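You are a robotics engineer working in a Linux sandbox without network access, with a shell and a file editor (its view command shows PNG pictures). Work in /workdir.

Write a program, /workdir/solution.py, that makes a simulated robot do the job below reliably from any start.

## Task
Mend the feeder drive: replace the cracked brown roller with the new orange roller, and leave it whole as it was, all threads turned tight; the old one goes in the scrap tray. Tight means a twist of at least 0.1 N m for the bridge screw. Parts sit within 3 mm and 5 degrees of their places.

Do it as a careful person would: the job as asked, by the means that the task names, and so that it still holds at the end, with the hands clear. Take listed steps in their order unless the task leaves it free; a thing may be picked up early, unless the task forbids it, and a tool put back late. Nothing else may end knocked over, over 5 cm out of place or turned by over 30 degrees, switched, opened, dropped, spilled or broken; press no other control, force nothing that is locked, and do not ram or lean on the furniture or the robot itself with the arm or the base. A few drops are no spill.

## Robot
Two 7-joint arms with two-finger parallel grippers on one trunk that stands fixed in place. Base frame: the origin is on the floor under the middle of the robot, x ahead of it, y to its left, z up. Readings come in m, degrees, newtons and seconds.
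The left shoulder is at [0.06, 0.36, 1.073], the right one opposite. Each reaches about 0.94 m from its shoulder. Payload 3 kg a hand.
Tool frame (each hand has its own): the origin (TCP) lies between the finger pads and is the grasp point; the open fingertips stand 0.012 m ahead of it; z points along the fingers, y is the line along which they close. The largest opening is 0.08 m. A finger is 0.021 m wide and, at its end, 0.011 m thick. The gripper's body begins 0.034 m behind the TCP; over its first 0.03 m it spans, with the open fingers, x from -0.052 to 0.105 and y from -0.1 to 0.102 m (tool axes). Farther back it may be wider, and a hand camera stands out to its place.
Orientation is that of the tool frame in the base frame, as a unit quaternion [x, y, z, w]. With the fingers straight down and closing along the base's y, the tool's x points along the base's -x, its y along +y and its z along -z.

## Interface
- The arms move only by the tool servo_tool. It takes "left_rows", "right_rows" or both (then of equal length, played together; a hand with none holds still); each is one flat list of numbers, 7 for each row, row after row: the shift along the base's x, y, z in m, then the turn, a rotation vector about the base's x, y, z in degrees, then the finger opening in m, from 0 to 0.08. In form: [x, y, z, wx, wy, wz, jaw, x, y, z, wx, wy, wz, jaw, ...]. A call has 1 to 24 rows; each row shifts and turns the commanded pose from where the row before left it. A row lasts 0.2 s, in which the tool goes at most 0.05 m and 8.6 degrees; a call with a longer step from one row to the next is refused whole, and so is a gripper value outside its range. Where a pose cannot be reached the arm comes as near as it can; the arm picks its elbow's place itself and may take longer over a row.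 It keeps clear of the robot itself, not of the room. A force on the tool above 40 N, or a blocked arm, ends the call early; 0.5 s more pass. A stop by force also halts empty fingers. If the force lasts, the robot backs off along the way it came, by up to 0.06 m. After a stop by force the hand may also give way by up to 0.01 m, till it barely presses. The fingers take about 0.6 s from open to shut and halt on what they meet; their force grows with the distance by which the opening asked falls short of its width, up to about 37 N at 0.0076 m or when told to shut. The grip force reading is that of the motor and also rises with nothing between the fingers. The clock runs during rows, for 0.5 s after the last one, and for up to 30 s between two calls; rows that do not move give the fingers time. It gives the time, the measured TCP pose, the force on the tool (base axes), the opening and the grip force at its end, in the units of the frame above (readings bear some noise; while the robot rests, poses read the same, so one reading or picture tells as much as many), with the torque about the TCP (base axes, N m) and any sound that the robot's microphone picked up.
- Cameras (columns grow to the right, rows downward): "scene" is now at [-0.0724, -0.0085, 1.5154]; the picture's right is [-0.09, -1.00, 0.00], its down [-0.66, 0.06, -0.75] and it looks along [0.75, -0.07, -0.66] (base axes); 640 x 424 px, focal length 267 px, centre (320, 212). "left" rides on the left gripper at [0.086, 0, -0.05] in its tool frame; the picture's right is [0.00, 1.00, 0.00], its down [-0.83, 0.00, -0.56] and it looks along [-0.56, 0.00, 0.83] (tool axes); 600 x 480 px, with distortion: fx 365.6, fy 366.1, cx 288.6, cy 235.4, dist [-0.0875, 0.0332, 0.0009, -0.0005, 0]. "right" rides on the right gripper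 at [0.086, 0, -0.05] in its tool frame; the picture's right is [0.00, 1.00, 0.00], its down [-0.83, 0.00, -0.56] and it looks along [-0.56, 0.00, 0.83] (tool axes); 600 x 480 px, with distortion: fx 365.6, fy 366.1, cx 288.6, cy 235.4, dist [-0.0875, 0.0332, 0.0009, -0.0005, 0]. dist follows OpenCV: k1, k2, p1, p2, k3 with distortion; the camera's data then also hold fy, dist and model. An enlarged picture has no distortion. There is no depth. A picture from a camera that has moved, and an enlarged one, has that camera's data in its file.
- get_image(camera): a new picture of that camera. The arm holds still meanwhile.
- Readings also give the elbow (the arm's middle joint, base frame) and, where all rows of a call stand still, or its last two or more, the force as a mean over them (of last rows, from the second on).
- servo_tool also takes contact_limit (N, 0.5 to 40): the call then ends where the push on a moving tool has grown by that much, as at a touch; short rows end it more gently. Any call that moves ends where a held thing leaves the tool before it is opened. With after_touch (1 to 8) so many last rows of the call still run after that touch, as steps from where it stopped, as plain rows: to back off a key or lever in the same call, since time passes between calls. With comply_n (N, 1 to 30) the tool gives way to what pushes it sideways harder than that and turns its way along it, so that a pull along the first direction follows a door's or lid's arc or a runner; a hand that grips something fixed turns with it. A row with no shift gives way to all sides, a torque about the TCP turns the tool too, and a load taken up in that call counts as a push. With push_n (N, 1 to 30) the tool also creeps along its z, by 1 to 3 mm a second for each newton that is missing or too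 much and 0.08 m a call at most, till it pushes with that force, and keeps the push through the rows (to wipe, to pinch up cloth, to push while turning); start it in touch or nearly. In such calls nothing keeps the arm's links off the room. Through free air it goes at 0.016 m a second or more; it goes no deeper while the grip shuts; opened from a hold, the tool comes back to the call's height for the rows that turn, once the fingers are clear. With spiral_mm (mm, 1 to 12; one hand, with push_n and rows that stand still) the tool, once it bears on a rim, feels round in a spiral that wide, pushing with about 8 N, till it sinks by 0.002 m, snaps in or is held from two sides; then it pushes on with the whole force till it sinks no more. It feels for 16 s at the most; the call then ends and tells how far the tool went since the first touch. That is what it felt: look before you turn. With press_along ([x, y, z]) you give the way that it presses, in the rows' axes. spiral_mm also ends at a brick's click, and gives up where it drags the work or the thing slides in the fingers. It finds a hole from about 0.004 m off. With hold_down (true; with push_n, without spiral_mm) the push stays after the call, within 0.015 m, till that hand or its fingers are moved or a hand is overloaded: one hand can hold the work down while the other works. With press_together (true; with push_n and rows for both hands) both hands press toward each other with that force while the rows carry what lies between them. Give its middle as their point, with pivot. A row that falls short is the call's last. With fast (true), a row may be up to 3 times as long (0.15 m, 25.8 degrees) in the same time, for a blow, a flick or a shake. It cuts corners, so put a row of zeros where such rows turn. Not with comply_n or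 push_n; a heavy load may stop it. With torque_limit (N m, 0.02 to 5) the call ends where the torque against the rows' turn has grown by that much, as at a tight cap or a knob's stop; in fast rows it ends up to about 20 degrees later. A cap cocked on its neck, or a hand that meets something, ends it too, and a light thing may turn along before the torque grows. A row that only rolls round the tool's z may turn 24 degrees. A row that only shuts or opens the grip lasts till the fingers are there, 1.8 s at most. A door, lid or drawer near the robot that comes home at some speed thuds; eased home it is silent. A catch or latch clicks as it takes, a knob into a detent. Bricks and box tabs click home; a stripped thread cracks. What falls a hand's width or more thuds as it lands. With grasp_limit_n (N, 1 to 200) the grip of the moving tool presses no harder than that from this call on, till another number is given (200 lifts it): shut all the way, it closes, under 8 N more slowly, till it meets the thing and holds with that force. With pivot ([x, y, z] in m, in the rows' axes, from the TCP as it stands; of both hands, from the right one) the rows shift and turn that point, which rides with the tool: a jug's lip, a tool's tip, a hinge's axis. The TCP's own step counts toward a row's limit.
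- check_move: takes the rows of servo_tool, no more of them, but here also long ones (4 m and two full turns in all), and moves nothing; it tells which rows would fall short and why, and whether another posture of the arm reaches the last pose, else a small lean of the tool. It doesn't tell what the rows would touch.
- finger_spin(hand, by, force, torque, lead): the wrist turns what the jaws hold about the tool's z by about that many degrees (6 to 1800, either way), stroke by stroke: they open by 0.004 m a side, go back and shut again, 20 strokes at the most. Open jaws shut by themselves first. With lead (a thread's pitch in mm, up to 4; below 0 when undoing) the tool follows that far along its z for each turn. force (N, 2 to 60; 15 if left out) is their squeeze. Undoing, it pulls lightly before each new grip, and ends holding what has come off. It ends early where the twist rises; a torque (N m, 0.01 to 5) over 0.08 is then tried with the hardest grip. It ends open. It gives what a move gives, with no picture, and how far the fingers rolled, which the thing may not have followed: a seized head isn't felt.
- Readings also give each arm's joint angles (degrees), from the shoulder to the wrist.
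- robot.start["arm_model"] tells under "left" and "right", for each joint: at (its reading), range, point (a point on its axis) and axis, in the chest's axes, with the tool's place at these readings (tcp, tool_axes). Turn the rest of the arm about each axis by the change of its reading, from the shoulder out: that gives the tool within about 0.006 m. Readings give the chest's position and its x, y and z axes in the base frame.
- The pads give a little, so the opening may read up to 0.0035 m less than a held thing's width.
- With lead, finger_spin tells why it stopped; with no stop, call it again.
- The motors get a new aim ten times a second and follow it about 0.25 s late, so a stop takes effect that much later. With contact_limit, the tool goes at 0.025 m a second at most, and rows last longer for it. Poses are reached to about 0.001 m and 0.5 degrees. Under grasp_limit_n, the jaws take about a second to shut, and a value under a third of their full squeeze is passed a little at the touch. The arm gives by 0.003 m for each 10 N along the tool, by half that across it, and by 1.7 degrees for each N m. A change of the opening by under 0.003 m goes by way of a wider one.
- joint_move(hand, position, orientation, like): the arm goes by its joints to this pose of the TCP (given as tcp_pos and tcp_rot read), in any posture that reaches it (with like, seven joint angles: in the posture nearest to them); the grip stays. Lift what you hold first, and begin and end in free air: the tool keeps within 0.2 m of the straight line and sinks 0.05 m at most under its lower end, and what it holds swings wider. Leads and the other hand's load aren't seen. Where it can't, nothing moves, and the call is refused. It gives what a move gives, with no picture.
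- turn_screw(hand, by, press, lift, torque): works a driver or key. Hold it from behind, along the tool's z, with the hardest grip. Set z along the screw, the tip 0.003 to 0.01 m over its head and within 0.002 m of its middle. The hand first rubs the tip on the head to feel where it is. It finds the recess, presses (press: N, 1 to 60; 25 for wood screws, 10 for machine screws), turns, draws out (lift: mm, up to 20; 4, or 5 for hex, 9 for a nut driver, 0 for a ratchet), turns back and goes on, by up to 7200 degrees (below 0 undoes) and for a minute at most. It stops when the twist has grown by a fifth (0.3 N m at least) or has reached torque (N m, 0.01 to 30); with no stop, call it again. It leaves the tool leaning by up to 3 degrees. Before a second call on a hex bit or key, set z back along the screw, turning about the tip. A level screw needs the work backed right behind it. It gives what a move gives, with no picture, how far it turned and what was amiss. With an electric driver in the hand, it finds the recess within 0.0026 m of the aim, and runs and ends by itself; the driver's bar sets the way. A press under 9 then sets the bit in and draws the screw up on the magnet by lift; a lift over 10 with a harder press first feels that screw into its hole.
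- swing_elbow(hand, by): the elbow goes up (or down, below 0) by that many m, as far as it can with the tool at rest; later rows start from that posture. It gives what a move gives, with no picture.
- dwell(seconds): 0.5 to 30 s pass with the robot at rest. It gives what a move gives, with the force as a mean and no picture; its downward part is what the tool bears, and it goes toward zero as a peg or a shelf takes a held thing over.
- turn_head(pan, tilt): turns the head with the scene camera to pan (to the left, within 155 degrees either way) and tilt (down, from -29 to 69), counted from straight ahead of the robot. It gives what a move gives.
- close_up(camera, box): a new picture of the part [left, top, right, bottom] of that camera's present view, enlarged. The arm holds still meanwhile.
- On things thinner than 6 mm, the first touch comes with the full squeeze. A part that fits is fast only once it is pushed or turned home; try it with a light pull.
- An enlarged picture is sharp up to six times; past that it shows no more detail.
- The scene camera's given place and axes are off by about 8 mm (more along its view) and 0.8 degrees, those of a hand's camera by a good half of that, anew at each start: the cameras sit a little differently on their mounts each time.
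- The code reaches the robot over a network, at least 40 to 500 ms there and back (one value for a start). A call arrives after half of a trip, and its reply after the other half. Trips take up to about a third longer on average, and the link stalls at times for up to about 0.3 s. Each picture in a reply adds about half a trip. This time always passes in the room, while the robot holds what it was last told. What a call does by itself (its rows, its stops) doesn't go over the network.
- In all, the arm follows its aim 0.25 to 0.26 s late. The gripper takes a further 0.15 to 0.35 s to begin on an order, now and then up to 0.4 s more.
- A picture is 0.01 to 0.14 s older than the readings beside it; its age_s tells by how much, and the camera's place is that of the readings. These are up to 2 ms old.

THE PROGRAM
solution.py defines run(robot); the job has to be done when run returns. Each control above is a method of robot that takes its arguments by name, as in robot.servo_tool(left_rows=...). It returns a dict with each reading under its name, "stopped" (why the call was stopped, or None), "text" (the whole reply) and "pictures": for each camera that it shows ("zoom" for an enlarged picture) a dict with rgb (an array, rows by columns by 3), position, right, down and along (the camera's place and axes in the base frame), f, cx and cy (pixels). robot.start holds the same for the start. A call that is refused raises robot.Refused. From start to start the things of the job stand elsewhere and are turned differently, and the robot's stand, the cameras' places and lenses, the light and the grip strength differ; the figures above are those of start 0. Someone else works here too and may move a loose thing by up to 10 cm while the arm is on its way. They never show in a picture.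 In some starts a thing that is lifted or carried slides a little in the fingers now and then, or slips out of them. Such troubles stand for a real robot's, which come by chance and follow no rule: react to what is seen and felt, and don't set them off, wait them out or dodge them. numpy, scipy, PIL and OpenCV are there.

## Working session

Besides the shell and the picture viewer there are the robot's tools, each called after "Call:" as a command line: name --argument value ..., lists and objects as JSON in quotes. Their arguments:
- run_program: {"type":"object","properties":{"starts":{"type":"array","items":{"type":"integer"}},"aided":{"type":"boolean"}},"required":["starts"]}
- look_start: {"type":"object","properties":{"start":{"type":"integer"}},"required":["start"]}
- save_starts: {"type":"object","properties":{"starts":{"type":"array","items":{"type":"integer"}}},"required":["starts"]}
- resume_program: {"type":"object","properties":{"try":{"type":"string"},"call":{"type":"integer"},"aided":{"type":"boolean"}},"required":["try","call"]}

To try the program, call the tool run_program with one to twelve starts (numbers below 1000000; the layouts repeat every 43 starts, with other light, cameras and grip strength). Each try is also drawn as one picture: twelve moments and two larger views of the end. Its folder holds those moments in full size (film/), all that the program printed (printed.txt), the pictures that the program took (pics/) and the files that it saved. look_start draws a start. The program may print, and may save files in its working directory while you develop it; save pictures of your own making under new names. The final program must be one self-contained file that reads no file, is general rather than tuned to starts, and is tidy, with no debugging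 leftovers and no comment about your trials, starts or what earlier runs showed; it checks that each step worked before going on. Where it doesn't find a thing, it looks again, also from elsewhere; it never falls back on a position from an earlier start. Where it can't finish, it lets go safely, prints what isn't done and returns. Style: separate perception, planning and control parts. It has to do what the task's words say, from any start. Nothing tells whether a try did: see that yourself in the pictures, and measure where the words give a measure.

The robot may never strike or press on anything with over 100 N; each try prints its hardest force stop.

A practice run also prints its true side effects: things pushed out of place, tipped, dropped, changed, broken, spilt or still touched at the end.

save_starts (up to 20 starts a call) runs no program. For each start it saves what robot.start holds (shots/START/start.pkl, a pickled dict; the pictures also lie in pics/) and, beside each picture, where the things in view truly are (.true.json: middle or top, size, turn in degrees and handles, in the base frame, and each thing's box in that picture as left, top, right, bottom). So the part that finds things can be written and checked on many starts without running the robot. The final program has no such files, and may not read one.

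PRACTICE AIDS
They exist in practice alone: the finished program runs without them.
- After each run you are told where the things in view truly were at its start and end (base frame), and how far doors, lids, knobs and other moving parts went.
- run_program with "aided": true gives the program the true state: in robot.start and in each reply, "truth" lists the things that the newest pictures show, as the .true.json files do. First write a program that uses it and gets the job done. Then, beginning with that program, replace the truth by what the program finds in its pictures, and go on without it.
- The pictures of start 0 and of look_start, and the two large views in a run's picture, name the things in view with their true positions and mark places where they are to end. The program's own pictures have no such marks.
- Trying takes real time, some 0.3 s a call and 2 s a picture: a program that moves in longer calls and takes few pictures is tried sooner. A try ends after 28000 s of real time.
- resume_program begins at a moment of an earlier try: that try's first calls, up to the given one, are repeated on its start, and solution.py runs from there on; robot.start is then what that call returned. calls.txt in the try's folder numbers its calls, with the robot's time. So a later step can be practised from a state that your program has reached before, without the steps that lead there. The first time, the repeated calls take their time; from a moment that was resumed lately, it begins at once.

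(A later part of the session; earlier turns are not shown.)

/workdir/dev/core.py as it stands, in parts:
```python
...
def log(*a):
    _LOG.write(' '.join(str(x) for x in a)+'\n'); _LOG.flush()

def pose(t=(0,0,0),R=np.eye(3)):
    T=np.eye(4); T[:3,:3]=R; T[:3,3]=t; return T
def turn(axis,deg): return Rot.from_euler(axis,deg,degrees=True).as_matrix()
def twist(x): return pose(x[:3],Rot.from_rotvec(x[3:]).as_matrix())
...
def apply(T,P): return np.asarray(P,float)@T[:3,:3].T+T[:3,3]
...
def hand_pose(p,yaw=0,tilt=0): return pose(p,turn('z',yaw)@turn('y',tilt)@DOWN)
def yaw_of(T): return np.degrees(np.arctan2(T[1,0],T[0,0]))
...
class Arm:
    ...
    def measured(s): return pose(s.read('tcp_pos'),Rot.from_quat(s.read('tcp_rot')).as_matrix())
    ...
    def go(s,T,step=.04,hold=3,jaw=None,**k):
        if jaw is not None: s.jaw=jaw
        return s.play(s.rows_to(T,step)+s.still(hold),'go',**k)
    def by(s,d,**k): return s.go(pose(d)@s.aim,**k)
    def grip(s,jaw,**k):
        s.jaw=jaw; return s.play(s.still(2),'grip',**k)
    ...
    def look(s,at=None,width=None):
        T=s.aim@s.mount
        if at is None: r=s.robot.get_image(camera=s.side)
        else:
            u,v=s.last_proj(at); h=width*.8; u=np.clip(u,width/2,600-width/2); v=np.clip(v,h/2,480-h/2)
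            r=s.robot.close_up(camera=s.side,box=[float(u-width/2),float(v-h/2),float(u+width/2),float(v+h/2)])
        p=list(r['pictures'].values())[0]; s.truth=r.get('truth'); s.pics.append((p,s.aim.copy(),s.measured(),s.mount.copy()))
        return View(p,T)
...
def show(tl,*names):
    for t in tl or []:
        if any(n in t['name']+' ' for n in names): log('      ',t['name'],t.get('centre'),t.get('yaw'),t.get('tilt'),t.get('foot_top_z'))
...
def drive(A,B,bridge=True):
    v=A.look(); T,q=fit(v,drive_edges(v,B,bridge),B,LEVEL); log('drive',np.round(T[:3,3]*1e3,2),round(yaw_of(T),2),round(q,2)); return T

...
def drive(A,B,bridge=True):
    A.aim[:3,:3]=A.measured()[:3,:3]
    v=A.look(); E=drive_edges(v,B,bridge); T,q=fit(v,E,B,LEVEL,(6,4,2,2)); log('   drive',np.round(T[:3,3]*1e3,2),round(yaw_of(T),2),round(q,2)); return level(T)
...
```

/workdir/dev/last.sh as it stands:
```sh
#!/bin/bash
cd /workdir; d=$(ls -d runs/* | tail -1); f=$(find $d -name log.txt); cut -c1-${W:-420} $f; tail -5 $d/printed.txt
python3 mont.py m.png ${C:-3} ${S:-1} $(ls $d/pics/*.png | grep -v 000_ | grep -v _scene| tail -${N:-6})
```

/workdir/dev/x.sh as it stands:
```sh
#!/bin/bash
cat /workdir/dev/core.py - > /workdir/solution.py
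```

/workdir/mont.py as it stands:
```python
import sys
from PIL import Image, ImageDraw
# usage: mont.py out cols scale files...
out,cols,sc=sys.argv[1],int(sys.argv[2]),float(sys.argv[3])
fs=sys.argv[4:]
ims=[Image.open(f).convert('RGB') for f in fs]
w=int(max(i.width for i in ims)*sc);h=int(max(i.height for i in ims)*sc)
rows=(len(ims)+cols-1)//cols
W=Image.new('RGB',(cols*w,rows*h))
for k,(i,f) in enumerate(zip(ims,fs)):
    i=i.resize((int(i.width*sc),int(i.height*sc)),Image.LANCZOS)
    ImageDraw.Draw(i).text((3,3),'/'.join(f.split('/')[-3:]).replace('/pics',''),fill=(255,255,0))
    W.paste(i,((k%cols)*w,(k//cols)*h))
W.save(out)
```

Call:
resume_program --try "023_start5" --call 33 --aided true

```text
start 5: the program ran to its end; ended at 143 s after 49 calls; force stops 0; side effects: none; picture: runs/024_start5/film.png
truly, at the start (base frame, m): feeder drive base middle [0.647, 0.029, 0.767], turned -78.0 degrees; tape sprocket middle [0.642, 0.051, 0.772], turned -78.0 degrees; new orange roller middle [0.718, -0.181, 0.749], turned -25.0 degrees; brass spacer middle [0.651, 0.007, 0.781], turned -78.0 degrees; steel bridge middle [0.647, 0.029, 0.797], turned -78.0 degrees; bridge screw middle [0.632, 0.097, 0.789], turned -78.0 degrees; bridge screw middle [0.661, -0.04, 0.789], turned -78.0 degrees; cracked brown roller middle [0.651, 0.007, 0.768], turned -78.0 degrees; scrap top [0.8, 0.25, 0.744], turned -90.0 degrees; scrap tray middle [0.8, 0.25, 0.755], turned -90.0 degrees; cross screwdriver middle [0.782, -0.306, 0.846], turned -107.0 degrees
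truly, at the end (base frame, m): feeder drive base middle [0.646, 0.028, 0.767], turned -77.0 degrees; tape sprocket middle [0.641, 0.05, 0.772], turned -77.0 degrees; new orange roller middle [0.718, -0.181, 0.749], turned -25.0 degrees; steel bridge middle [0.631, -0.299, 0.75], turned -90.0 degrees; bridge screw middle [0.631, -0.23, 0.746], turned -82.0 degrees; bridge screw middle [0.632, -0.37, 0.746], turned -81.0 degrees; cracked brown roller middle [0.651, 0.006, 0.768], turned -77.0 degrees; scrap top [0.8, 0.25, 0.744], turned -90.0 degrees; cross screwdriver middle [0.782, -0.306, 0.846], turned -107.0 degrees; leaflet middle [1.012, -0.065, 0.873], turned -105.0 degrees
```

```bash
cd /workdir && W=200 N=8 C=4 S=0.75 dev/last.sh | grep -v "gap 0.019\|gap 0.018"
```

```text
   drive [646.85  27.57 740.73] -77.84 0.87
r grip t=72.0 [660.9 -40.4 804.6] ang [  0.    0.  -66.7] F [-2.7 -0.7  0.3] M [-0.07  0.07  0.02] gap 0.0093 38.9 
r spin t=75.2 [660.  -40.4 805.5] ang [   0.    -0.1 -136.6] F [-7.6 -4.3  2.6] M [-0.01  0.1  -0.05] gap 0.0092 39.0 
     [(-78.0, 0.767), (-70.0, 0.793), (-149.0, 0.79)]
r grip t=81.8 [662.6 -40.1 804.7] ang [ -0.3   0.  -66.9] F [-1.3 -2.2  0. ] M [ 0.04 -0.02 -0.02] gap 0.0093 39.3 
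r spin t=85.0 [661.7 -39.5 804.9] ang [   0.3   -0.1 -136.3] F [-2.8 -1.2 -3.3] M [ 0.01  0.03 -0.02] gap 0.0093 38.8 
     [(-77.0, 0.767), (-69.0, 0.793), (142.0, 0.791)]
r grip t=91.5 [662.1 -40.7 804.4] ang [ -0.1   0.2 -66.7] F [-1.4 -1.  -0.3] M [ 0.   -0.01  0.  ] gap 0.0093 38.9 
r spin t=94.7 [660.9 -39.4 805.6] ang [  -0.1   -0.1 -136.3] F [-3.7 -0.5  0.7] M [-0.06  0.01  0.01] gap 0.0093 39.0 
     [(-77.0, 0.767), (-69.0, 0.793), (72.0, 0.792)]
r grip t=101.3 [662.4 -39.4 803.8] ang [ -0.    0.4 -67. ] F [-1.  -0.1  0.3] M [-0.02  0.02  0.02] gap 0.0096 39.2 
r spin t=104.5 [662.8 -39.8 805.4] ang [   0.4   -0.1 -136.7] F [-0.7  0.9 -3.9] M [ 0.01 -0.02  0.03] gap 0.0096 38.9 
     [(-77.0, 0.767), (-69.0, 0.793), (0.0, 0.793)]
r grip t=110.4 [661.9 -40.  805.4] ang [ -0.2   0.1 -66.8] F [-0.6  0.3  0. ] M [-0.02  0.05  0.05] gap 0.0095 39.5 
r spin t=113.6 [663.  -39.5 804.8] ang [   0.3   -0.2 -136.8] F [ 0.4  0.5 -0.4] M [0.   0.03 0.  ] gap 0.0095 38.9 
     [(-77.0, 0.767), (-69.0, 0.793), (-68.0, 0.794)]
r go t=115.0 [662.5 -40.  806.2] ang [   0.2   -0.3 -136.8] F [-0.7  0.4  0.4] M [-0.03  0.01 -0.02] gap 0.0095 39.4 
     [(-77.0, 0.767), (-69.0, 0.793), (-68.0, 0.795)]
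r go t=115.8 [662.2 -40.5 805.9] ang [   0.2   -0.3 -136.8] F [0.4 0.1 0.8] M [ 0.01 -0.02 -0.02] gap 0.0095 39.1 
r go t=122.3 [648.3  29.1 848.7] ang [-0.4  0.3 12.5] F [-0.9 -0.3  0.4] M [ 0.02  0.   -0.02] gap 0.0303 0.0 
   drive [644.98  27.16 741.24] -77.48 0.85
r go t=124.4 [647.4  28.3 810.1] ang [ 0.2 -0.1 12.4] F [0. 0. 0.] M [ 0.01 -0.01 -0.04] gap 0.0303 0.0 
r grip t=125.8 [647.3  28.3 810.1] ang [ 0.2 -0.1 12.4] F [ 0.3 -0.2  1.8] M [0.25 0.05 0.1 ] gap 0.0153 39.0 
r go t=127.5 [646.1  29.3 812.2] ang [ 0.2 -0.1 12.4] F [ 0.2  0.1 -1.2] M [0.01 0.02 0.02] gap 0.0153 39.2 
r go t=128.9 [646.2  28.6 816.2] ang [ 0.2 -0.1 12.4] F [-0.8  0.1 -1.4] M [-0.01 -0.04  0.  ] gap 0.0153 38.9 
r go t=130.3 [646.3  27.8 819.9] ang [ 0.2 -0.1 12.4] F [-0.2 -0.2 -1.2] M [ 0.02  0.02 -0.02] gap 0.0153 38.9 
r go t=131.7 [646.5  28.8 840.3] ang [ 0.2 -0.1 12.4] F [ 0.1 -0.3 -1.2] M [0.   0.01 0.  ] gap 0.0153 38.9 
       feeder drive base [0.646, 0.028, 0.767] -77.0 0 [0.74, 0.795]
       steel bridge [0.647, 0.028, 0.829] -77.0 0 [0.819, 0.84]
       bridge screw [0.632, 0.096, 0.821] -69.0 0 [0.815, 0.828]
       bridge screw [0.662, -0.041, 0.821] -68.0 0 [0.815, 0.828]
       feeder drive base [0.646, 0.028, 0.767] -77.0 0 [0.74, 0.795]
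       steel bridge [0.647, 0.028, 0.829] -77.0 0 [0.819, 0.84]
       bridge screw [0.632, 0.096, 0.821] -69.0 0 [0.815, 0.828]
       bridge screw [0.662, -0.041, 0.821] -68.0 0 [0.815, 0.828]
B [[0.2168472323060277, 0.976205551019464, 0.0, 0.6449782897536117], [-0.976205551019464, 0.2168472323060277, -0.0, 0.02716197549021793], [-0.0, 0.0, 0.9999999999999998, 0.7412423701664022], [0.0, 0.0
r go t=135.3 [ 629.5 -300.2  849.7] ang [ 0.2 -0.3  0.1] F [ 0.3 -0.2 -2.3] M [ 0.04 -0.01  0.  ] gap 0.0153 39.3 
r go t=137.3 [ 630.3 -299.6  769.3] ang [ 0.2 -0.3  0.1] F [-0.7 -0.3 -1. ] M [0.   0.03 0.  ] gap 0.0153 38.2 
r go t=138.8 [ 630.7 -299.3  761.7] ang [ 0.2 -0.2  0.1] F [ 0.3 -0.4 -1.5] M [ 0.04 -0.04 -0.01] gap 0.0153 39.2 stopped in row 4 (right hand): the force on the tool changed by as much as was asked
r grip t=140.3 [ 630.7 -299.5  761.7] ang [ 0.2 -0.2  0.1] F [ 0.5 -0.5  0.1] M [-0.01  0.03  0.  ] gap 0.0303 0.0 
r go t=141.9 [ 630.1 -298.8  810.7] ang [ 0.2 -0.2  0.1] F [-0.5  0.3  0.2] M [0.01 0.02 0.02] gap 0.0303 0.1 
       feeder drive base [0.646, 0.028, 0.767] -77.0 0 [0.74, 0.795]
       steel bridge [0.631, -0.299, 0.75] -90.0 0 [0.74, 0.761]
       bridge screw [0.631, -0.23, 0.746] -82.0 0 [0.74, 0.753]
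       bridge screw [0.632, -0.37, 0.746] -81.0 0 [0.74, 0.753]
       feeder drive base [0.646, 0.028, 0.767] -77.0 0 [0.74, 0.795]
       steel bridge [0.631, -0.299, 0.75] -90.0 0 [0.74, 0.761]
       bridge screw [0.631, -0.23, 0.746] -82.0 0 [0.74, 0.753]
       bridge screw [0.632, -0.37, 0.746] -81.0 0 [0.74, 0.753]
```

View /workdir/m.png

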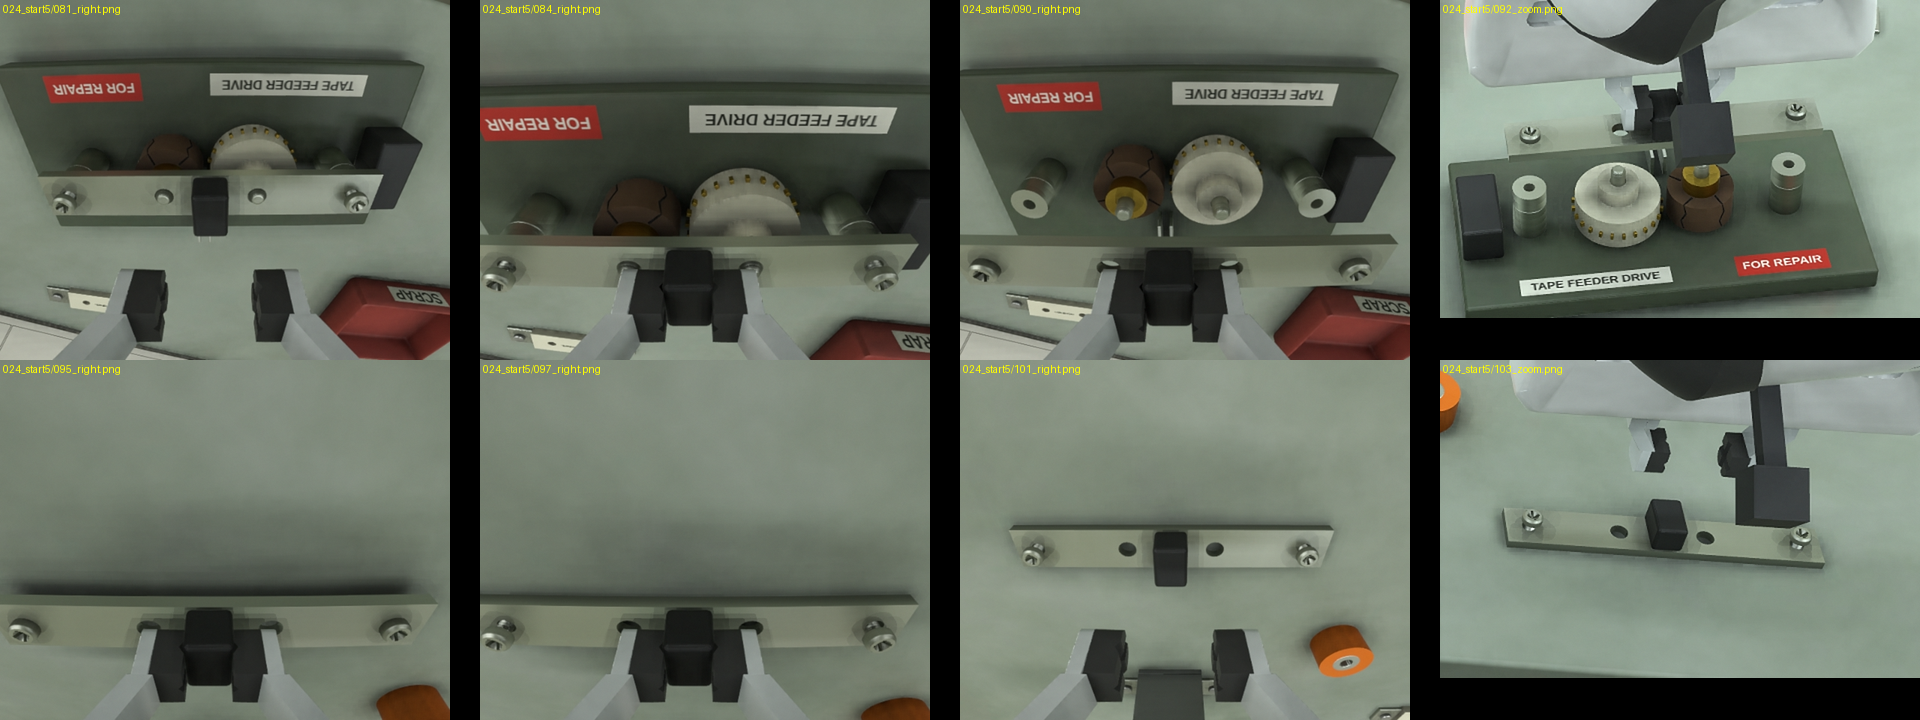

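```bash
cd /workdir && tail -2 runs/024_start5/calls.txt; dev/x.sh <<'EOF'
def run(robot):
    R=Arm(robot,'right'); R.mount=twist(np.array([0.083365, 0.002824, -0.04578, -0.463293, -0.466174, 1.523359]))
    B=pose([.6455,.028,.74],turn('z',-77)); Y=yaw_of(B)
    R.by([0,0,.04])
    R.go(hand_pose(apply(B,[.0225,0,.09]),Y+90),jaw=.032); B=drive(R,B,False)
    R.go(hand_pose(apply(B,[.0225,0,.0505]),Y+90),step=.02); R.grip(0); R.look()
    R.by([0,0,.03],step=.01); R.look(); show(R.truth,'spacer','brown')
    R.go(hand_pose([.63,-.15,.82],0)); R.go(hand_pose([.63,-.15,.76],0),step=.02); R.by([0,0,-.012],step=.004,contact_limit=4); R.grip(.032); R.by([0,0,.04]); R.look(); show(R.truth,'spacer')
    R.by([0,0,.04])
    R.go(hand_pose(apply(B,[.0225,0,.085]),Y+155),jaw=.046); B=drive(R,B,False)
    R.go(hand_pose(apply(B,[.0225,0,.036]),Y+155),step=.02); R.grip(0); R.look()
    R.by([0,0,.05],step=.01); R.look(); show(R.truth,'brown','base')
    R.go(hand_pose([.64,.2,.83],0)); R.go(hand_pose([.64,.2,.765],0),step=.02); R.by([0,0,-.012],step=.004,contact_limit=4); R.grip(.046); R.by([0,0,.04]); R.look(); show(R.truth,'brown')
    R.by([0,0,.05])
    R.go(hand_pose([.718,-.181,.85],0)); R.go(hand_pose([.718,-.181,.80],0)); R.look(); R.go(hand_pose([.718,-.181,.757],0),step=.02); R.grip(0); R.look(); R.by([0,0,.08]); R.look(); show(R.truth,'orange')
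    R.go(hand_pose(apply(B,[.0225,0,.09]),Y+155)); B=drive(R,B,False)
    R.go(hand_pose(apply(B,[.0225,0,.075]),Y+155)); B=drive(R,B,False); show(R.truth,'orange','base')
    log('B',repr(B.tolist()))
    pickle.dump(R.pics,open('pics.pkl','wb'))
EOF
```

```text
81 142.4 s get_image
82 142.5 s close_up
```

Call:
resume_program --try "024_start5" --call 81 --aided true

```text
start 5: the program ran to its end; ended at 201 s after 42 calls; force stops 0; side effects: fd roller is still touched; picture: runs/025_start5/film.png
truly, at the start (base frame, m): feeder drive base middle [0.647, 0.029, 0.767], turned -78.0 degrees; tape sprocket middle [0.642, 0.051, 0.772], turned -78.0 degrees; new orange roller middle [0.718, -0.181, 0.749], turned -25.0 degrees; brass spacer middle [0.651, 0.007, 0.781], turned -78.0 degrees; steel bridge middle [0.647, 0.029, 0.797], turned -78.0 degrees; bridge screw middle [0.632, 0.097, 0.789], turned -78.0 degrees; bridge screw middle [0.661, -0.04, 0.789], turned -78.0 degrees; cracked brown roller middle [0.651, 0.007, 0.768], turned -78.0 degrees; scrap top [0.8, 0.25, 0.744], turned -90.0 degrees; scrap tray middle [0.8, 0.25, 0.755], turned -90.0 degrees; cross screwdriver middle [0.782, -0.306, 0.846], turned -107.0 degrees
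truly, at the end (base frame, m): feeder drive base middle [0.646, 0.028, 0.767], turned -77.0 degrees; tape sprocket middle [0.641, 0.05, 0.772], turned -77.0 degrees; new orange roller middle [0.651, 0.007, 0.805], turned 54.0 degrees; brass spacer middle [0.629, -0.15, 0.744], turned -90.0 degrees; steel bridge middle [0.632, -0.3, 0.75], turned -90.0 degrees; bridge screw middle [0.631, -0.23, 0.746], turned -82.0 degrees; cracked brown roller middle [0.637, 0.196, 0.749], turned -155.0 degrees; scrap top [0.8, 0.25, 0.744], turned -90.0 degrees; scrap tray middle [0.8, 0.25, 0.755], turned -90.0 degrees; cross screwdriver middle [0.782, -0.306, 0.846], turned -107.0 degrees; leaflet middle [1.012, -0.065, 0.873], turned -105.0 degrees
```

```bash
cd /workdir && W=200 N=15 C=5 S=0.64 dev/last.sh
```

```text
r go t=145.0 [ 630.3 -299.3  850.2] ang [ 0.2 -0.3  0. ] F [ 0.2 -0.4 -0.5] M [0.01 0.02 0.02] gap 0.0305 0.1 
r go t=147.8 [650.6   6.2 830.7] ang [-0.   0.2 12.7] F [-0.6 -0.3  0.3] M [ 0.03 -0.01  0.  ] gap 0.0324 0.0 
   drive [646.85  28.54 739.74] -77.39 0.93
r go t=149.7 [651.3   6.7 791.3] ang [-0.   0.1 13.1] F [ 0.4  0.6 -1. ] M [0.   0.01 0.03] gap 0.0324 0.1 
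r grip t=151.1 [651.3   6.8 791.4] ang [-0.   0.1 13.1] F [ 0.9 -0.6  1. ] M [0.01 0.   0.03] gap 0.0186 38.6 
r go t=153.3 [649.9   7.9 820.1] ang [-0.   0.1 13.1] F [-0.2 -1.1 -0.2] M [-0.03  0.02  0.01] gap 0.0186 38.8 
       brass spacer [0.651, 0.007, 0.811] -77.0 0 [0.807, 0.816]
       cracked brown roller [0.651, 0.007, 0.768] -77.0 0 [0.759, 0.777]
r go t=155.4 [ 628.  -149.2  820.1] ang [ 0.1 -0.3  0.3] F [ 0.6 -0.1 -0.4] M [ 0.01 -0.01 -0.02] gap 0.0186 39.2 
r go t=157.5 [ 629.1 -149.5  759.9] ang [ 0.1 -0.3  0.3] F [-0.7 -1.1 -0.3] M [-0.01 -0.02  0.04] gap 0.0186 39.0 
r go t=158.9 [ 629.8 -148.6  753.6] ang [ 0.1 -0.3  0.3] F [-0.1 -0.1 -0.2] M [-0.02  0.02  0.  ] gap 0.0186 38.9 stopped in row 4 (right hand): the force on the tool changed by as much as was asked
r grip t=160.3 [ 628.6 -148.9  753.5] ang [ 0.1 -0.3  0.3] F [-0.8 -0.3  0. ] M [ 0.    0.02 -0.02] gap 0.0318 0.0 
r go t=161.9 [ 628.8 -148.7  792.4] ang [ 0.1 -0.3  0.3] F [-0.5  0.4 -1.1] M [-0.01 -0.04 -0.01] gap 0.0318 0.0 
       brass spacer [0.629, -0.15, 0.744] -90.0 0 [0.74, 0.749]
r go t=163.9 [ 628.2 -150.1  834.3] ang [ 0.1 -0.3  0.3] F [-0.7 -0.2  0.1] M [ 0.01 -0.01  0.01] gap 0.0318 0.0 
r go t=167.1 [650.4   5.7 823.5] ang [-0.3 -0.2 77.7] F [ 0.1 -0.7  0.5] M [-0.01  0.    0.  ] gap 0.0459 0.1 
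   drive [647.24  29.56 740.47] -77.47 0.78
r go t=169.2 [651.4   6.4 776.3] ang [ 0.1  0.1 78.1] F [-0.1  0.4  0.1] M [ 0.01 -0.01 -0.04] gap 0.0459 0.1 
r grip t=171.2 [651.4   6.5 776.2] ang [ 0.1  0.1 78.1] F [ 0.1 -0.2  0. ] M [ 0.04 -0.01  0.01] gap 0.0349 38.5 
r go t=173.7 [651.2   7.4 825.7] ang [ 0.2  0.1 78.1] F [ 0.   0.3 -0.2] M [0.04 0.01 0.03] gap 0.0349 39.3 
       feeder drive base [0.646, 0.028, 0.767] -77.0 0 [0.74, 0.795]
       cracked brown roller [0.651, 0.007, 0.817] -77.0 0 [0.808, 0.826]
r go t=177.1 [639.2 197.8 830.3] ang [0.1 0.  0.5] F [ 0.  -0.9 -0.9] M [-0.02  0.01  0.03] gap 0.0349 39.5 
r go t=178.5 [637.7 197.9 780.8] ang [0.1 0.  0.5] F [-0.2  0.  -0.5] M [0.03 0.04 0.02] gap 0.0349 39.0 right hand out of reach, approached as far as the arm can: row 4 (row 4: the arm is stretched; 
r go t=180.7 [637.4 196.3 770.2] ang [0.1 0.  0.5] F [-0.2  0.5 -0.5] M [-0.01 -0.04 -0.02] gap 0.0349 38.7 
r grip t=182.2 [637.4 196.3 770.2] ang [0.1 0.  0.5] F [-0.3 -0.2 -0.6] M [0.01 0.03 0.01] gap 0.0458 0.0 
r go t=183.8 [638.8 196.6 809.2] ang [0.1 0.  0.5] F [ 0.2 -0.3 -0.2] M [ 0.01  0.02 -0.01] gap 0.0458 0.0 
       cracked brown roller [0.637, 0.196, 0.749] -155.0 0 [0.74, 0.758]
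r go t=185.6 [637.9 198.7 858.8] ang [0.1 0.  0.5] F [ 0.7 -0.2 -0.7] M [ 0.03  0.01 -0.02] gap 0.0458 0.1 
r go t=188.8 [ 718.9 -180.7  849.6] ang [ 0.2  0.1 -0.3] F [-0.5 -0.2  0.9] M [0.02 0.   0.01] gap 0.0458 0.1 
r go t=190.4 [ 716.1 -182.2  800. ] ang [ 0.2  0.1 -0.3] F [-0.6 -0.6  0.3] M [-0.01  0.01 -0.04] gap 0.0458 0.0 
r go t=192.4 [ 717.7 -181.   757.5] ang [ 0.2  0.1 -0.3] F [-0.1 -0.4  0.9] M [-0.03  0.05 -0.01] gap 0.0458 0.1 
r grip t=194.2 [ 717.7 -181.   757.4] ang [ 0.2  0.1 -0.3] F [1.1 0.1 0.9] M [-0.01 -0.03 -0.02] gap 0.0351 39.2 
r go t=195.9 [ 717.9 -181.   838.3] ang [ 0.2  0.1 -0.3] F [-0.3 -0.9  0. ] M [-0.03  0.03 -0.03] gap 0.0351 39.4 
       new orange roller [0.718, -0.181, 0.829] -25.0 0 [0.82, 0.838]
r go t=199.3 [651.1   5.3 831.3] ang [ 0.1  0.1 77.3] F [ 0.  -0.2 -0.6] M [-0.01 -0.02  0.02] gap 0.035 39.5 
   drive [647.44  30.75 739.3 ] -77.48 0.72
r go t=201.0 [651.    6.6 814.3] ang [ 0.1  0.1 78.2] F [ 0.4 -0.4  0.3] M [0.   0.01 0.02] gap 0.035 39.4 
   drive [647.5   30.69 740.35] -77.4 0.69
       feeder drive base [0.646, 0.028, 0.767] -77.0 0 [0.74, 0.795]
       new orange roller [0.651, 0.007, 0.805] 54.0 0 [0.796, 0.814]
B [[0.2180866555661949, 0.9759294086479574, 0.0, 0.6475014535623602], [-0.9759294086479574, 0.2180866555661949, -0.0, 0.030690552068659224], [-0.0, 0.0, 1.0, 0.7403546376415323], [0.0, 0.0, 0.0, 1.0]]
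```

View /workdir/m.png

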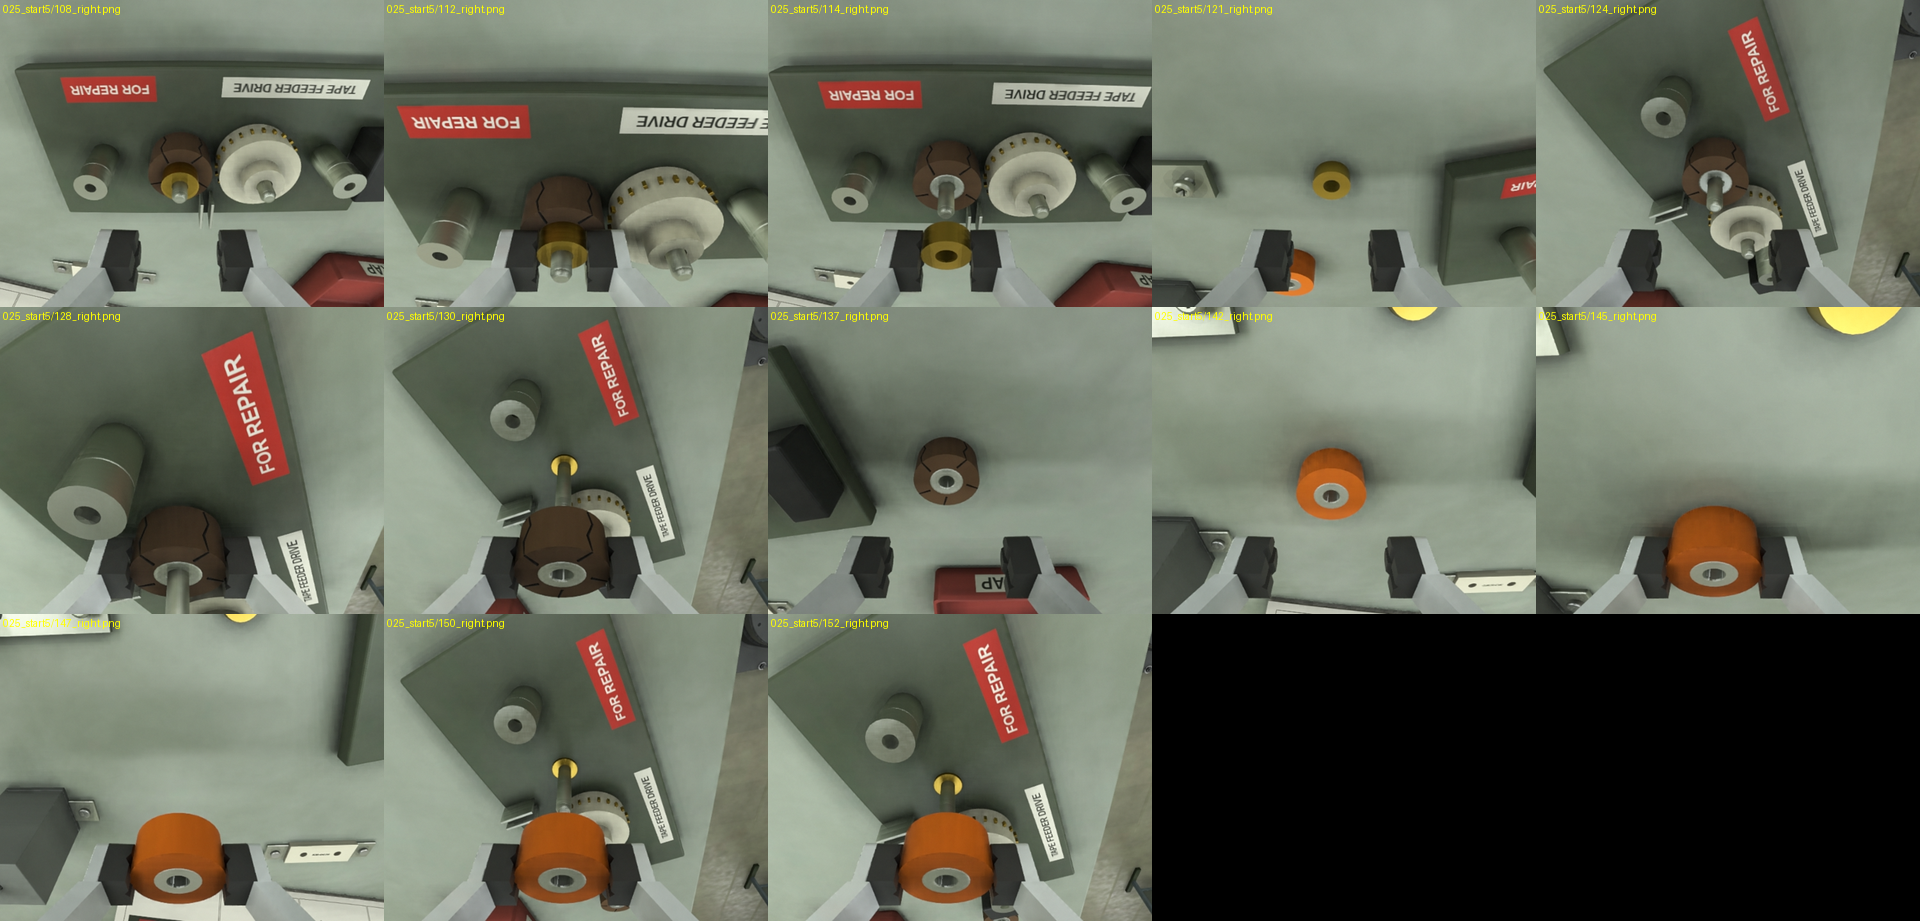

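```bash
cd /workdir && tail -1 runs/025_start5/calls.txt; dev/x.sh <<'EOF'
def run(robot):
    R=Arm(robot,'right'); R.mount=twist(np.array([0.083365, 0.002824, -0.04578, -0.463293, -0.466174, 1.523359]))
    B=pose([.6455,.028,.74],turn('z',-77)); Y=yaw_of(B)
    def above(u,z,yaw,off=(0,0)):
        nonlocal B
        R.aim=R.measured(); R.go(hand_pose(apply(B,[u,0,z+.01]),yaw)); B=drive(R,B,False); R.go(hand_pose(apply(B,[u+off[0],off[1],z]),yaw),hold=0)
    for off in[(.003,0),(.002,0),(-.002,0),(0,.002),(0,.001),(.001,0)]:
        above(.0225,.075,Y+155,off); R.by([0,0,-.012],step=.003,contact_limit=5); log('   off',off); show(R.r['truth'],'orange','base'); R.by([0,0,.012],hold=0)
    above(.0225,.075,Y+155); R.by([0,0,-.045],step=.004,contact_limit=5); R.grip(.046); R.by([0,0,.06]); R.look(); show(R.truth,'orange','base')
    R.go(hand_pose([.629,-.15,.83],0),jaw=.032); R.go(hand_pose([.629,-.15,.7535],0),step=.02); R.grip(0); R.by([0,0,.08])
    for off in[(.003,0),(.002,0),(0,.002),(0,.001)]:
        above(.0225,.071,Y+90,off); R.by([0,0,-.009],step=.003,contact_limit=5); log('   off',off); show(R.r['truth'],'spacer'); R.by([0,0,.009],hold=0)
    above(.0225,.071,Y+90); R.by([0,0,-.025],step=.004,contact_limit=5); R.grip(.032); R.by([0,0,.05]); R.look(); show(R.truth,'spacer','base')
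    R.go(hand_pose([.631,-.2995,.85],0),jaw=.03); R.go(hand_pose([.631,-.2995,.7605],0),step=.02); R.grip(0); R.by([0,0,.09])
    for off in[(.003,0),(.002,0),(0,.002),(0,.001)]:
        above(0,.080,Y+90,off); R.by([0,0,-.009],step=.003,contact_limit=5); log('   off',off); show(R.r['truth'],'steel'); R.by([0,0,.009],hold=0)
    above(0,.080,Y+90); R.by([0,0,-.02],step=.003,contact_limit=5); R.look(); R.grip(.03); R.by([0,0,.04]); R.look(); show(R.truth,'bridge','base')
    pickle.dump(R.pics,open('pics.pkl','wb'))
EOF
```

```text
123 201.1 s get_image
```

Call:
resume_program --try "025_start5" --call 123 --aided true

```text
start 5: the program ran to its end; ended at 312 s after 101 calls; force stops 0; side effects: none; picture: runs/026_start5/film.png
truly, at the start (base frame, m): feeder drive base middle [0.647, 0.029, 0.767], turned -78.0 degrees; tape sprocket middle [0.642, 0.051, 0.772], turned -78.0 degrees; new orange roller middle [0.718, -0.181, 0.749], turned -25.0 degrees; brass spacer middle [0.651, 0.007, 0.781], turned -78.0 degrees; steel bridge middle [0.647, 0.029, 0.797], turned -78.0 degrees; bridge screw middle [0.632, 0.097, 0.789], turned -78.0 degrees; bridge screw middle [0.661, -0.04, 0.789], turned -78.0 degrees; cracked brown roller middle [0.651, 0.007, 0.768], turned -78.0 degrees; scrap top [0.8, 0.25, 0.744], turned -90.0 degrees; scrap tray middle [0.8, 0.25, 0.755], turned -90.0 degrees; cross screwdriver middle [0.782, -0.306, 0.846], turned -107.0 degrees
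truly, at the end (base frame, m): feeder drive base middle [0.646, 0.027, 0.767], turned -78.0 degrees; tape sprocket middle [0.641, 0.049, 0.772], turned -78.0 degrees; new orange roller middle [0.651, 0.005, 0.768], turned 50.0 degrees; brass spacer middle [0.651, 0.005, 0.781], turned -72.0 degrees; steel bridge middle [0.646, 0.027, 0.797], turned -77.0 degrees; bridge screw middle [0.631, 0.096, 0.793], turned -65.0 degrees; bridge screw middle [0.661, -0.041, 0.793], turned -77.0 degrees; cracked brown roller middle [0.638, 0.198, 0.749], turned -155.0 degrees; scrap top [0.8, 0.25, 0.744], turned -90.0 degrees; scrap tray middle [0.8, 0.25, 0.755], turned -90.0 degrees; cross screwdriver middle [0.782, -0.306, 0.846], turned -107.0 degrees; leaflet middle [1.012, -0.065, 0.873], turned -105.0 degrees
```

```bash
cd /workdir && W=170 N=6 C=3 S=0.8 dev/last.sh | grep -B1 -A2 "off\|stopped\|r grip" | grep -v "^--"
```

```text
r go t=204.0 [653.8   3.8 815.1] ang [-0.1  0.1 77.8] F [ 0.4 -0.2 -0.1] M [ 0.03  0.03 -0.01] gap 0.035 38.7 
r go t=205.4 [652.7   3.3 811.9] ang [-0.1 -0.1 77.8] F [ 0.8  0.2 -0.2] M [0.04 0.01 0.01] gap 0.035 38.7 stopped in row 4 (right hand): the force on the tool changed by
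   off (0.003, 0)
       feeder drive base [0.646, 0.028, 0.767] -77.0 0 [0.74, 0.795]
       new orange roller [0.653, 0.004, 0.804] 53.0 0 [0.795, 0.813]
r go t=210.9 [652.    5.9 803.4] ang [ 0.3  0.1 78.2] F [-0.1  3.4  1.2] M [ 0.07 -0.01 -0.04] gap 0.035 39.3 
   off (0.002, 0)
       feeder drive base [0.646, 0.028, 0.767] -77.0 0 [0.74, 0.795]
       new orange roller [0.651, 0.006, 0.796] 54.0 1 [0.786, 0.805]
r go t=214.5 [651.5   8.3 814.9] ang [-0.3 -0.2 77.7] F [ 0.4 -0.2 -1.2] M [-0.04  0.01  0.02] gap 0.035 38.8 
r go t=215.9 [650.3   8.2 812.4] ang [-0.3 -0.2 77.7] F [-1.2  0.8 -0.2] M [-0.02 -0.01 -0.04] gap 0.035 38.8 stopped in row 4 (right hand): the force on the tool changed
   off (-0.002, 0)
       feeder drive base [0.646, 0.028, 0.767] -77.0 0 [0.74, 0.795]
       new orange roller [0.651, 0.009, 0.804] 53.0 0 [0.795, 0.813]
r go t=219.3 [653.2   6.1 815.3] ang [ 0.1  0.2 78.1] F [ 0.3  0.8 -0.9] M [-0.02 -0.01  0.01] gap 0.035 39.0 
r go t=220.7 [652.4   6.7 811.6] ang [ 0.2  0.1 78.1] F [-0.1  0.4 -0.1] M [-0.03  0.   -0.02] gap 0.035 39.1 stopped in row 4 (right hand): the force on the tool changed
   off (0, 0.002)
       feeder drive base [0.646, 0.028, 0.767] -77.0 0 [0.74, 0.795]
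       new orange roller [0.653, 0.007, 0.804] 53.0 0 [0.795, 0.813]
r go t=224.0 [651.8   8.  814.9] ang [ 0.3 -0.4 78.1] F [0.  0.7 0. ] M [ 0.02  0.02 -0.02] gap 0.035 39.5 
r go t=225.4 [652.    7.7 811.5] ang [ 0.1 -0.3 78.1] F [-1.7  0.7 -0.1] M [-0.04  0.01 -0.01] gap 0.035 38.9 stopped in row 4 (right hand): the force on the tool changed
   off (0, 0.001)
       feeder drive base [0.646, 0.028, 0.767] -77.0 0 [0.74, 0.795]
       new orange roller [0.652, 0.007, 0.802] 53.0 1 [0.793, 0.812]
r go t=231.1 [650.3   6.6 803.5] ang [ 0.2  0.1 78.1] F [ 0.1 -0.2 -1.5] M [ 0.03  0.   -0.01] gap 0.0347 38.5 
   off (0.001, 0)
       feeder drive base [0.646, 0.028, 0.767] -77.0 0 [0.74, 0.795]
       new orange roller [0.651, 0.006, 0.795] 53.0 0 [0.786, 0.804]
r go t=234.4 [650.9   6.4 815.1] ang [ 0.2  0.1 78.1] F [-0.4  0.4 -0.4] M [-0.02  0.    0.03] gap 0.0347 38.8 
r go t=235.6 [652.2   6.9 810.6] ang [ 0.2  0.1 78.1] F [-1.1  0.4 -1.3] M [-0.01  0.02 -0.03] gap 0.0347 39.7 stopped in row 3 (right hand): the force on the tool change
r grip t=237.0 [652.2   6.9 810.7] ang [ 0.2  0.1 78.1] F [-0.3  0.2  1.1] M [-0.03 -0.02 -0.01] gap 0.0456 0.1 
r go t=238.6 [652.2   5.8 871.2] ang [ 0.2  0.1 78.1] F [-0.4  0.   0. ] M [ 0.    0.01 -0.01] gap 0.0456 0.1 
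       feeder drive base [0.646, 0.028, 0.767] -77.0 0 [0.74, 0.795]
r go t=244.0 [ 629.1 -150.   754.3] ang [ 0.   0.1 -0.1] F [0.2 0.3 0.4] M [-0.01 -0.02  0.  ] gap 0.0317 0.0 
r grip t=245.5 [ 629.  -150.   754.3] ang [ 0.   0.1 -0.1] F [0.1 0.6 0.7] M [ 0.   -0.01  0.  ] gap 0.0189 38.6 
r go t=247.1 [ 629.5 -152.   831.8] ang [ 0.   0.1 -0.1] F [-0.2 -0.2  0.1] M [ 0.02  0.02 -0.02] gap 0.0189 38.9 
r go t=249.3 [650.4  10.2 820.8] ang [ 0.  -0.1 13. ] F [ 0.2  1.  -0.7] M [-0.01  0.   -0.02] gap 0.0189 39.2 
r go t=250.3 [653.4   2.7 811.5] ang [ 0.  -0.1 13. ] F [-0.1 -0.4 -0.3] M [0.01 0.   0.  ] gap 0.0189 39.2 
r go t=251.7 [654.1   3.7 807.7] ang [ 0.  -0.1 13. ] F [-0.2  0.7 -0.6] M [0.01 0.   0.01] gap 0.0189 39.4 stopped in row 4 (right hand): the force on the tool changed b
   off (0.003, 0)
       brass spacer [0.654, 0.004, 0.8] -77.0 0 [0.795, 0.804]
r go t=252.5 [653.5   2.7 816.8] ang [-0.1 -0.1 13. ] F [-0.4 -0.1  0.4] M [ 0.   -0.05 -0.01] gap 0.0189 39.3 
r go t=255.0 [653.4   5.3 813.2] ang [-0.   0.3 13. ] F [ 0.4  0.5 -0.6] M [0.   0.02 0.04] gap 0.0189 39.3 
r go t=256.2 [653.2   5.  808.3] ang [-0.2  0.3 13. ] F [-0.3  0.3 -0.4] M [ 0.   -0.02 -0.02] gap 0.0189 39.2 stopped in row 3 (right hand): the force on the tool change
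   off (0.002, 0)
       brass spacer [0.653, 0.005, 0.799] -77.0 0 [0.795, 0.804]
r go t=257.1 [652.8   4.4 816.6] ang [-0.2  0.3 13. ] F [-0.6  0.3 -0.6] M [-0.01 -0.01  0.02] gap 0.0189 38.8 
r go t=259.5 [654.6   8.6 811.4] ang [-0.1 -0.1 13. ] F [ 0.3 -0.4 -0.2] M [ 0.02  0.   -0.04] gap 0.0189 38.5 
r go t=260.9 [653.3   6.7 807.9] ang [-0.1 -0.1 13. ] F [ 0.7 -0.5 -0.5] M [-0.01 -0.01  0.01] gap 0.0189 38.8 stopped in row 4 (right hand): the force on the tool change
   off (0, 0.002)
       brass spacer [0.655, 0.007, 0.799] -77.0 1 [0.795, 0.804]
r go t=261.7 [654.    7.4 817.8] ang [ 0.  -0.1 13. ] F [ 0.8 -0.3  0.4] M [-0.02  0.03  0.02] gap 0.0189 39.1 
r go t=264.2 [652.6   5.9 812.2] ang [ 0.1  0.4 13.2] F [-0.4 -0.7 -0.1] M [0.04 0.02 0.01] gap 0.0189 38.7 
r go t=265.5 [652.5   7.1 807.2] ang [ 0.1  0.2 13.2] F [0.7 0.  0.1] M [0.   0.02 0.  ] gap 0.0189 38.6 stopped in row 4 (right hand): the force on the tool changed by a
   off (0, 0.001)
       brass spacer [0.654, 0.006, 0.799] -77.0 0 [0.795, 0.804]
r go t=266.3 [652.5   5.5 816.6] ang [ 0.1  0.2 13.2] F [0.4 0.3 0. ] M [ 0.02  0.   -0.01] gap 0.0189 38.7 
r go t=268.8 [652.9   6.7 812.6] ang [ 0.2 -0.3 12.9] F [ 0.   0.8 -0.1] M [-0.04 -0.01 -0.03] gap 0.0189 38.1 
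r go t=270.0 [651.5   6.6 807.6] ang [ 0.  -0.3 12.9] F [-1.   0.6  0.6] M [ 0.03 -0.01 -0.01] gap 0.0189 39.1 stopped in row 3 (right hand): the force on the tool change
r grip t=271.4 [651.5   6.6 807.6] ang [ 0.  -0.3 12.9] F [-0.2 -0.1  0.6] M [-0.02 -0.02  0.02] gap 0.0318 0.2 
r go t=273.0 [651.7   5.9 859.1] ang [-0.2 -0.3 12.9] F [0.1 0.5 0.3] M [0.   0.03 0.02] gap 0.0318 0.0 
       feeder drive base [0.646, 0.028, 0.767] -77.0 0 [0.74, 0.795]
r go t=278.3 [ 631.2 -300.   760.5] ang [-0.2  0.3  0.1] F [-0.5 -0.4  0.2] M [ 0.01  0.04 -0.03] gap 0.0299 0.0 
r grip t=279.7 [ 631.2 -300.1  760.5] ang [-0.2  0.3  0.1] F [ 0.1  0.1 -1.1] M [-0.03  0.03  0.  ] gap 0.0156 38.7 
r go t=281.6 [ 630.4 -299.4  850.1] ang [-0.2  0.3  0.1] F [-0.6  0.6 -1.5] M [-0.01  0.    0.  ] gap 0.0156 39.4 
r go t=284.6 [647.5  25.9 829.3] ang [ 0.2 -0.4 13. ] F [ 0.  -0.2 -1. ] M [ 0.04 -0.03  0.  ] gap 0.0156 38.8 
r go t=285.6 [646.9  24.9 819.2] ang [-0.   0.2 12.9] F [-0.2 -0.5 -1.1] M [-0.04 -0.03  0.  ] gap 0.0156 39.3 
r go t=287.2 [647.4  26.1 815.9] ang [-0.   0.1 12.9] F [ 0.3  0.7 -0.3] M [0.05 0.01 0.  ] gap 0.0156 39.0 stopped in row 5 (right hand): the force on the tool changed b
   off (0.003, 0)
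       steel bridge [0.648, 0.026, 0.806] -77.0 0 [0.795, 0.816]
r go t=288.1 [647.2  25.6 824.1] ang [-0.   0.1 12.9] F [ 0.7  0.  -2.5] M [-0.01 -0.02 -0.05] gap 0.0156 38.6 
r go t=290.5 [646.   26.5 820.5] ang [ 0.1  0.  13.6] F [-0.6 -0.7 -1.3] M [ 0.02  0.04 -0.03] gap 0.0156 39.2 
r go t=292.3 [645.7  27.5 811.2] ang [ 0.1  0.  13.4] F [ 0.1  0.8 -1.8] M [ 0.04  0.02 -0.02] gap 0.0156 39.1 stopped in row 6 (right hand): the force on the tool change
   off (0.002, 0)
       steel bridge [0.647, 0.028, 0.801] -77.0 0 [0.791, 0.812]
r go t=293.9 [646.   27.3 816.3] ang [ 0.1  0.  13.4] F [ 0.2 -0.4 -1. ] M [ 0.04  0.02 -0.02] gap 0.0154 39.4 
r go t=297.3 [646.7  29.8 820.2] ang [-0.   0.1 13.6] F [-0.4 -0.5 -0.9] M [ 0.   -0.02  0.04] gap 0.0154 38.8 
r go t=298.7 [646.5  27.9 815.4] ang [-0.1 -0.  13.6] F [-3.  -1.1  1.9] M [-0.07  0.07  0.06] gap 0.0154 39.1 stopped in row 4 (right hand): the force on the tool change
   off (0, 0.002)
       steel bridge [0.647, 0.029, 0.805] -76.0 1 [0.793, 0.817]
r go t=299.5 [646.9  27.8 823.9] ang [-0.1 -0.  13.4] F [-0.4 -0.7 -1.9] M [0.01 0.02 0.01] gap 0.0154 38.6 
r go t=301.9 [647.8  27.  820.9] ang [-0.1 -0.  12.9] F [-1.1 -0.1 -1.2] M [ 0.   -0.02  0.02] gap 0.0154 38.4 
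r go t=303.5 [646.4  26.6 815. ] ang [-0.1 -0.  12.9] F [-1.7  0.3 -0.7] M [-0.02  0.03  0.01] gap 0.0154 38.9 stopped in row 5 (right hand): the force on the tool change
   off (0, 0.001)
       steel bridge [0.647, 0.027, 0.805] -77.0 1 [0.792, 0.817]
r go t=304.3 [646.7  26.7 822.4] ang [-0.1 -0.  12.9] F [-0.7  0.  -1.1] M [-0.02 -0.02 -0.01] gap 0.0154 39.2 
r go t=306.8 [646.4  26.8 820.5] ang [ 0.   0.  13.6] F [-0.6 -0.1 -1.4] M [ 0.02 -0.02  0.01] gap 0.0154 38.9 
r go t=308.2 [645.9  26.4 811.8] ang [-0.1  0.2 13.2] F [ 0.1 -0.2 -6.3] M [ 0.1   0.02 -0.03] gap 0.0153 39.5 stopped in row 4 (right hand): the force on the tool change
r grip t=309.8 [645.9  26.7 814.1] ang [ 0.   0.  13.4] F [-0.3 -0.1 -0.2] M [0.01 0.04 0.01] gap 0.0304 0.1 
r go t=311.4 [645.   27.8 855.1] ang [ 0.   0.  13.4] F [ 0.2  0.5 -0.3] M [ 0.    0.   -0.06] gap 0.0304 0.1 
       feeder drive base [0.646, 0.027, 0.767] -78.0 0 [0.74, 0.795]
```

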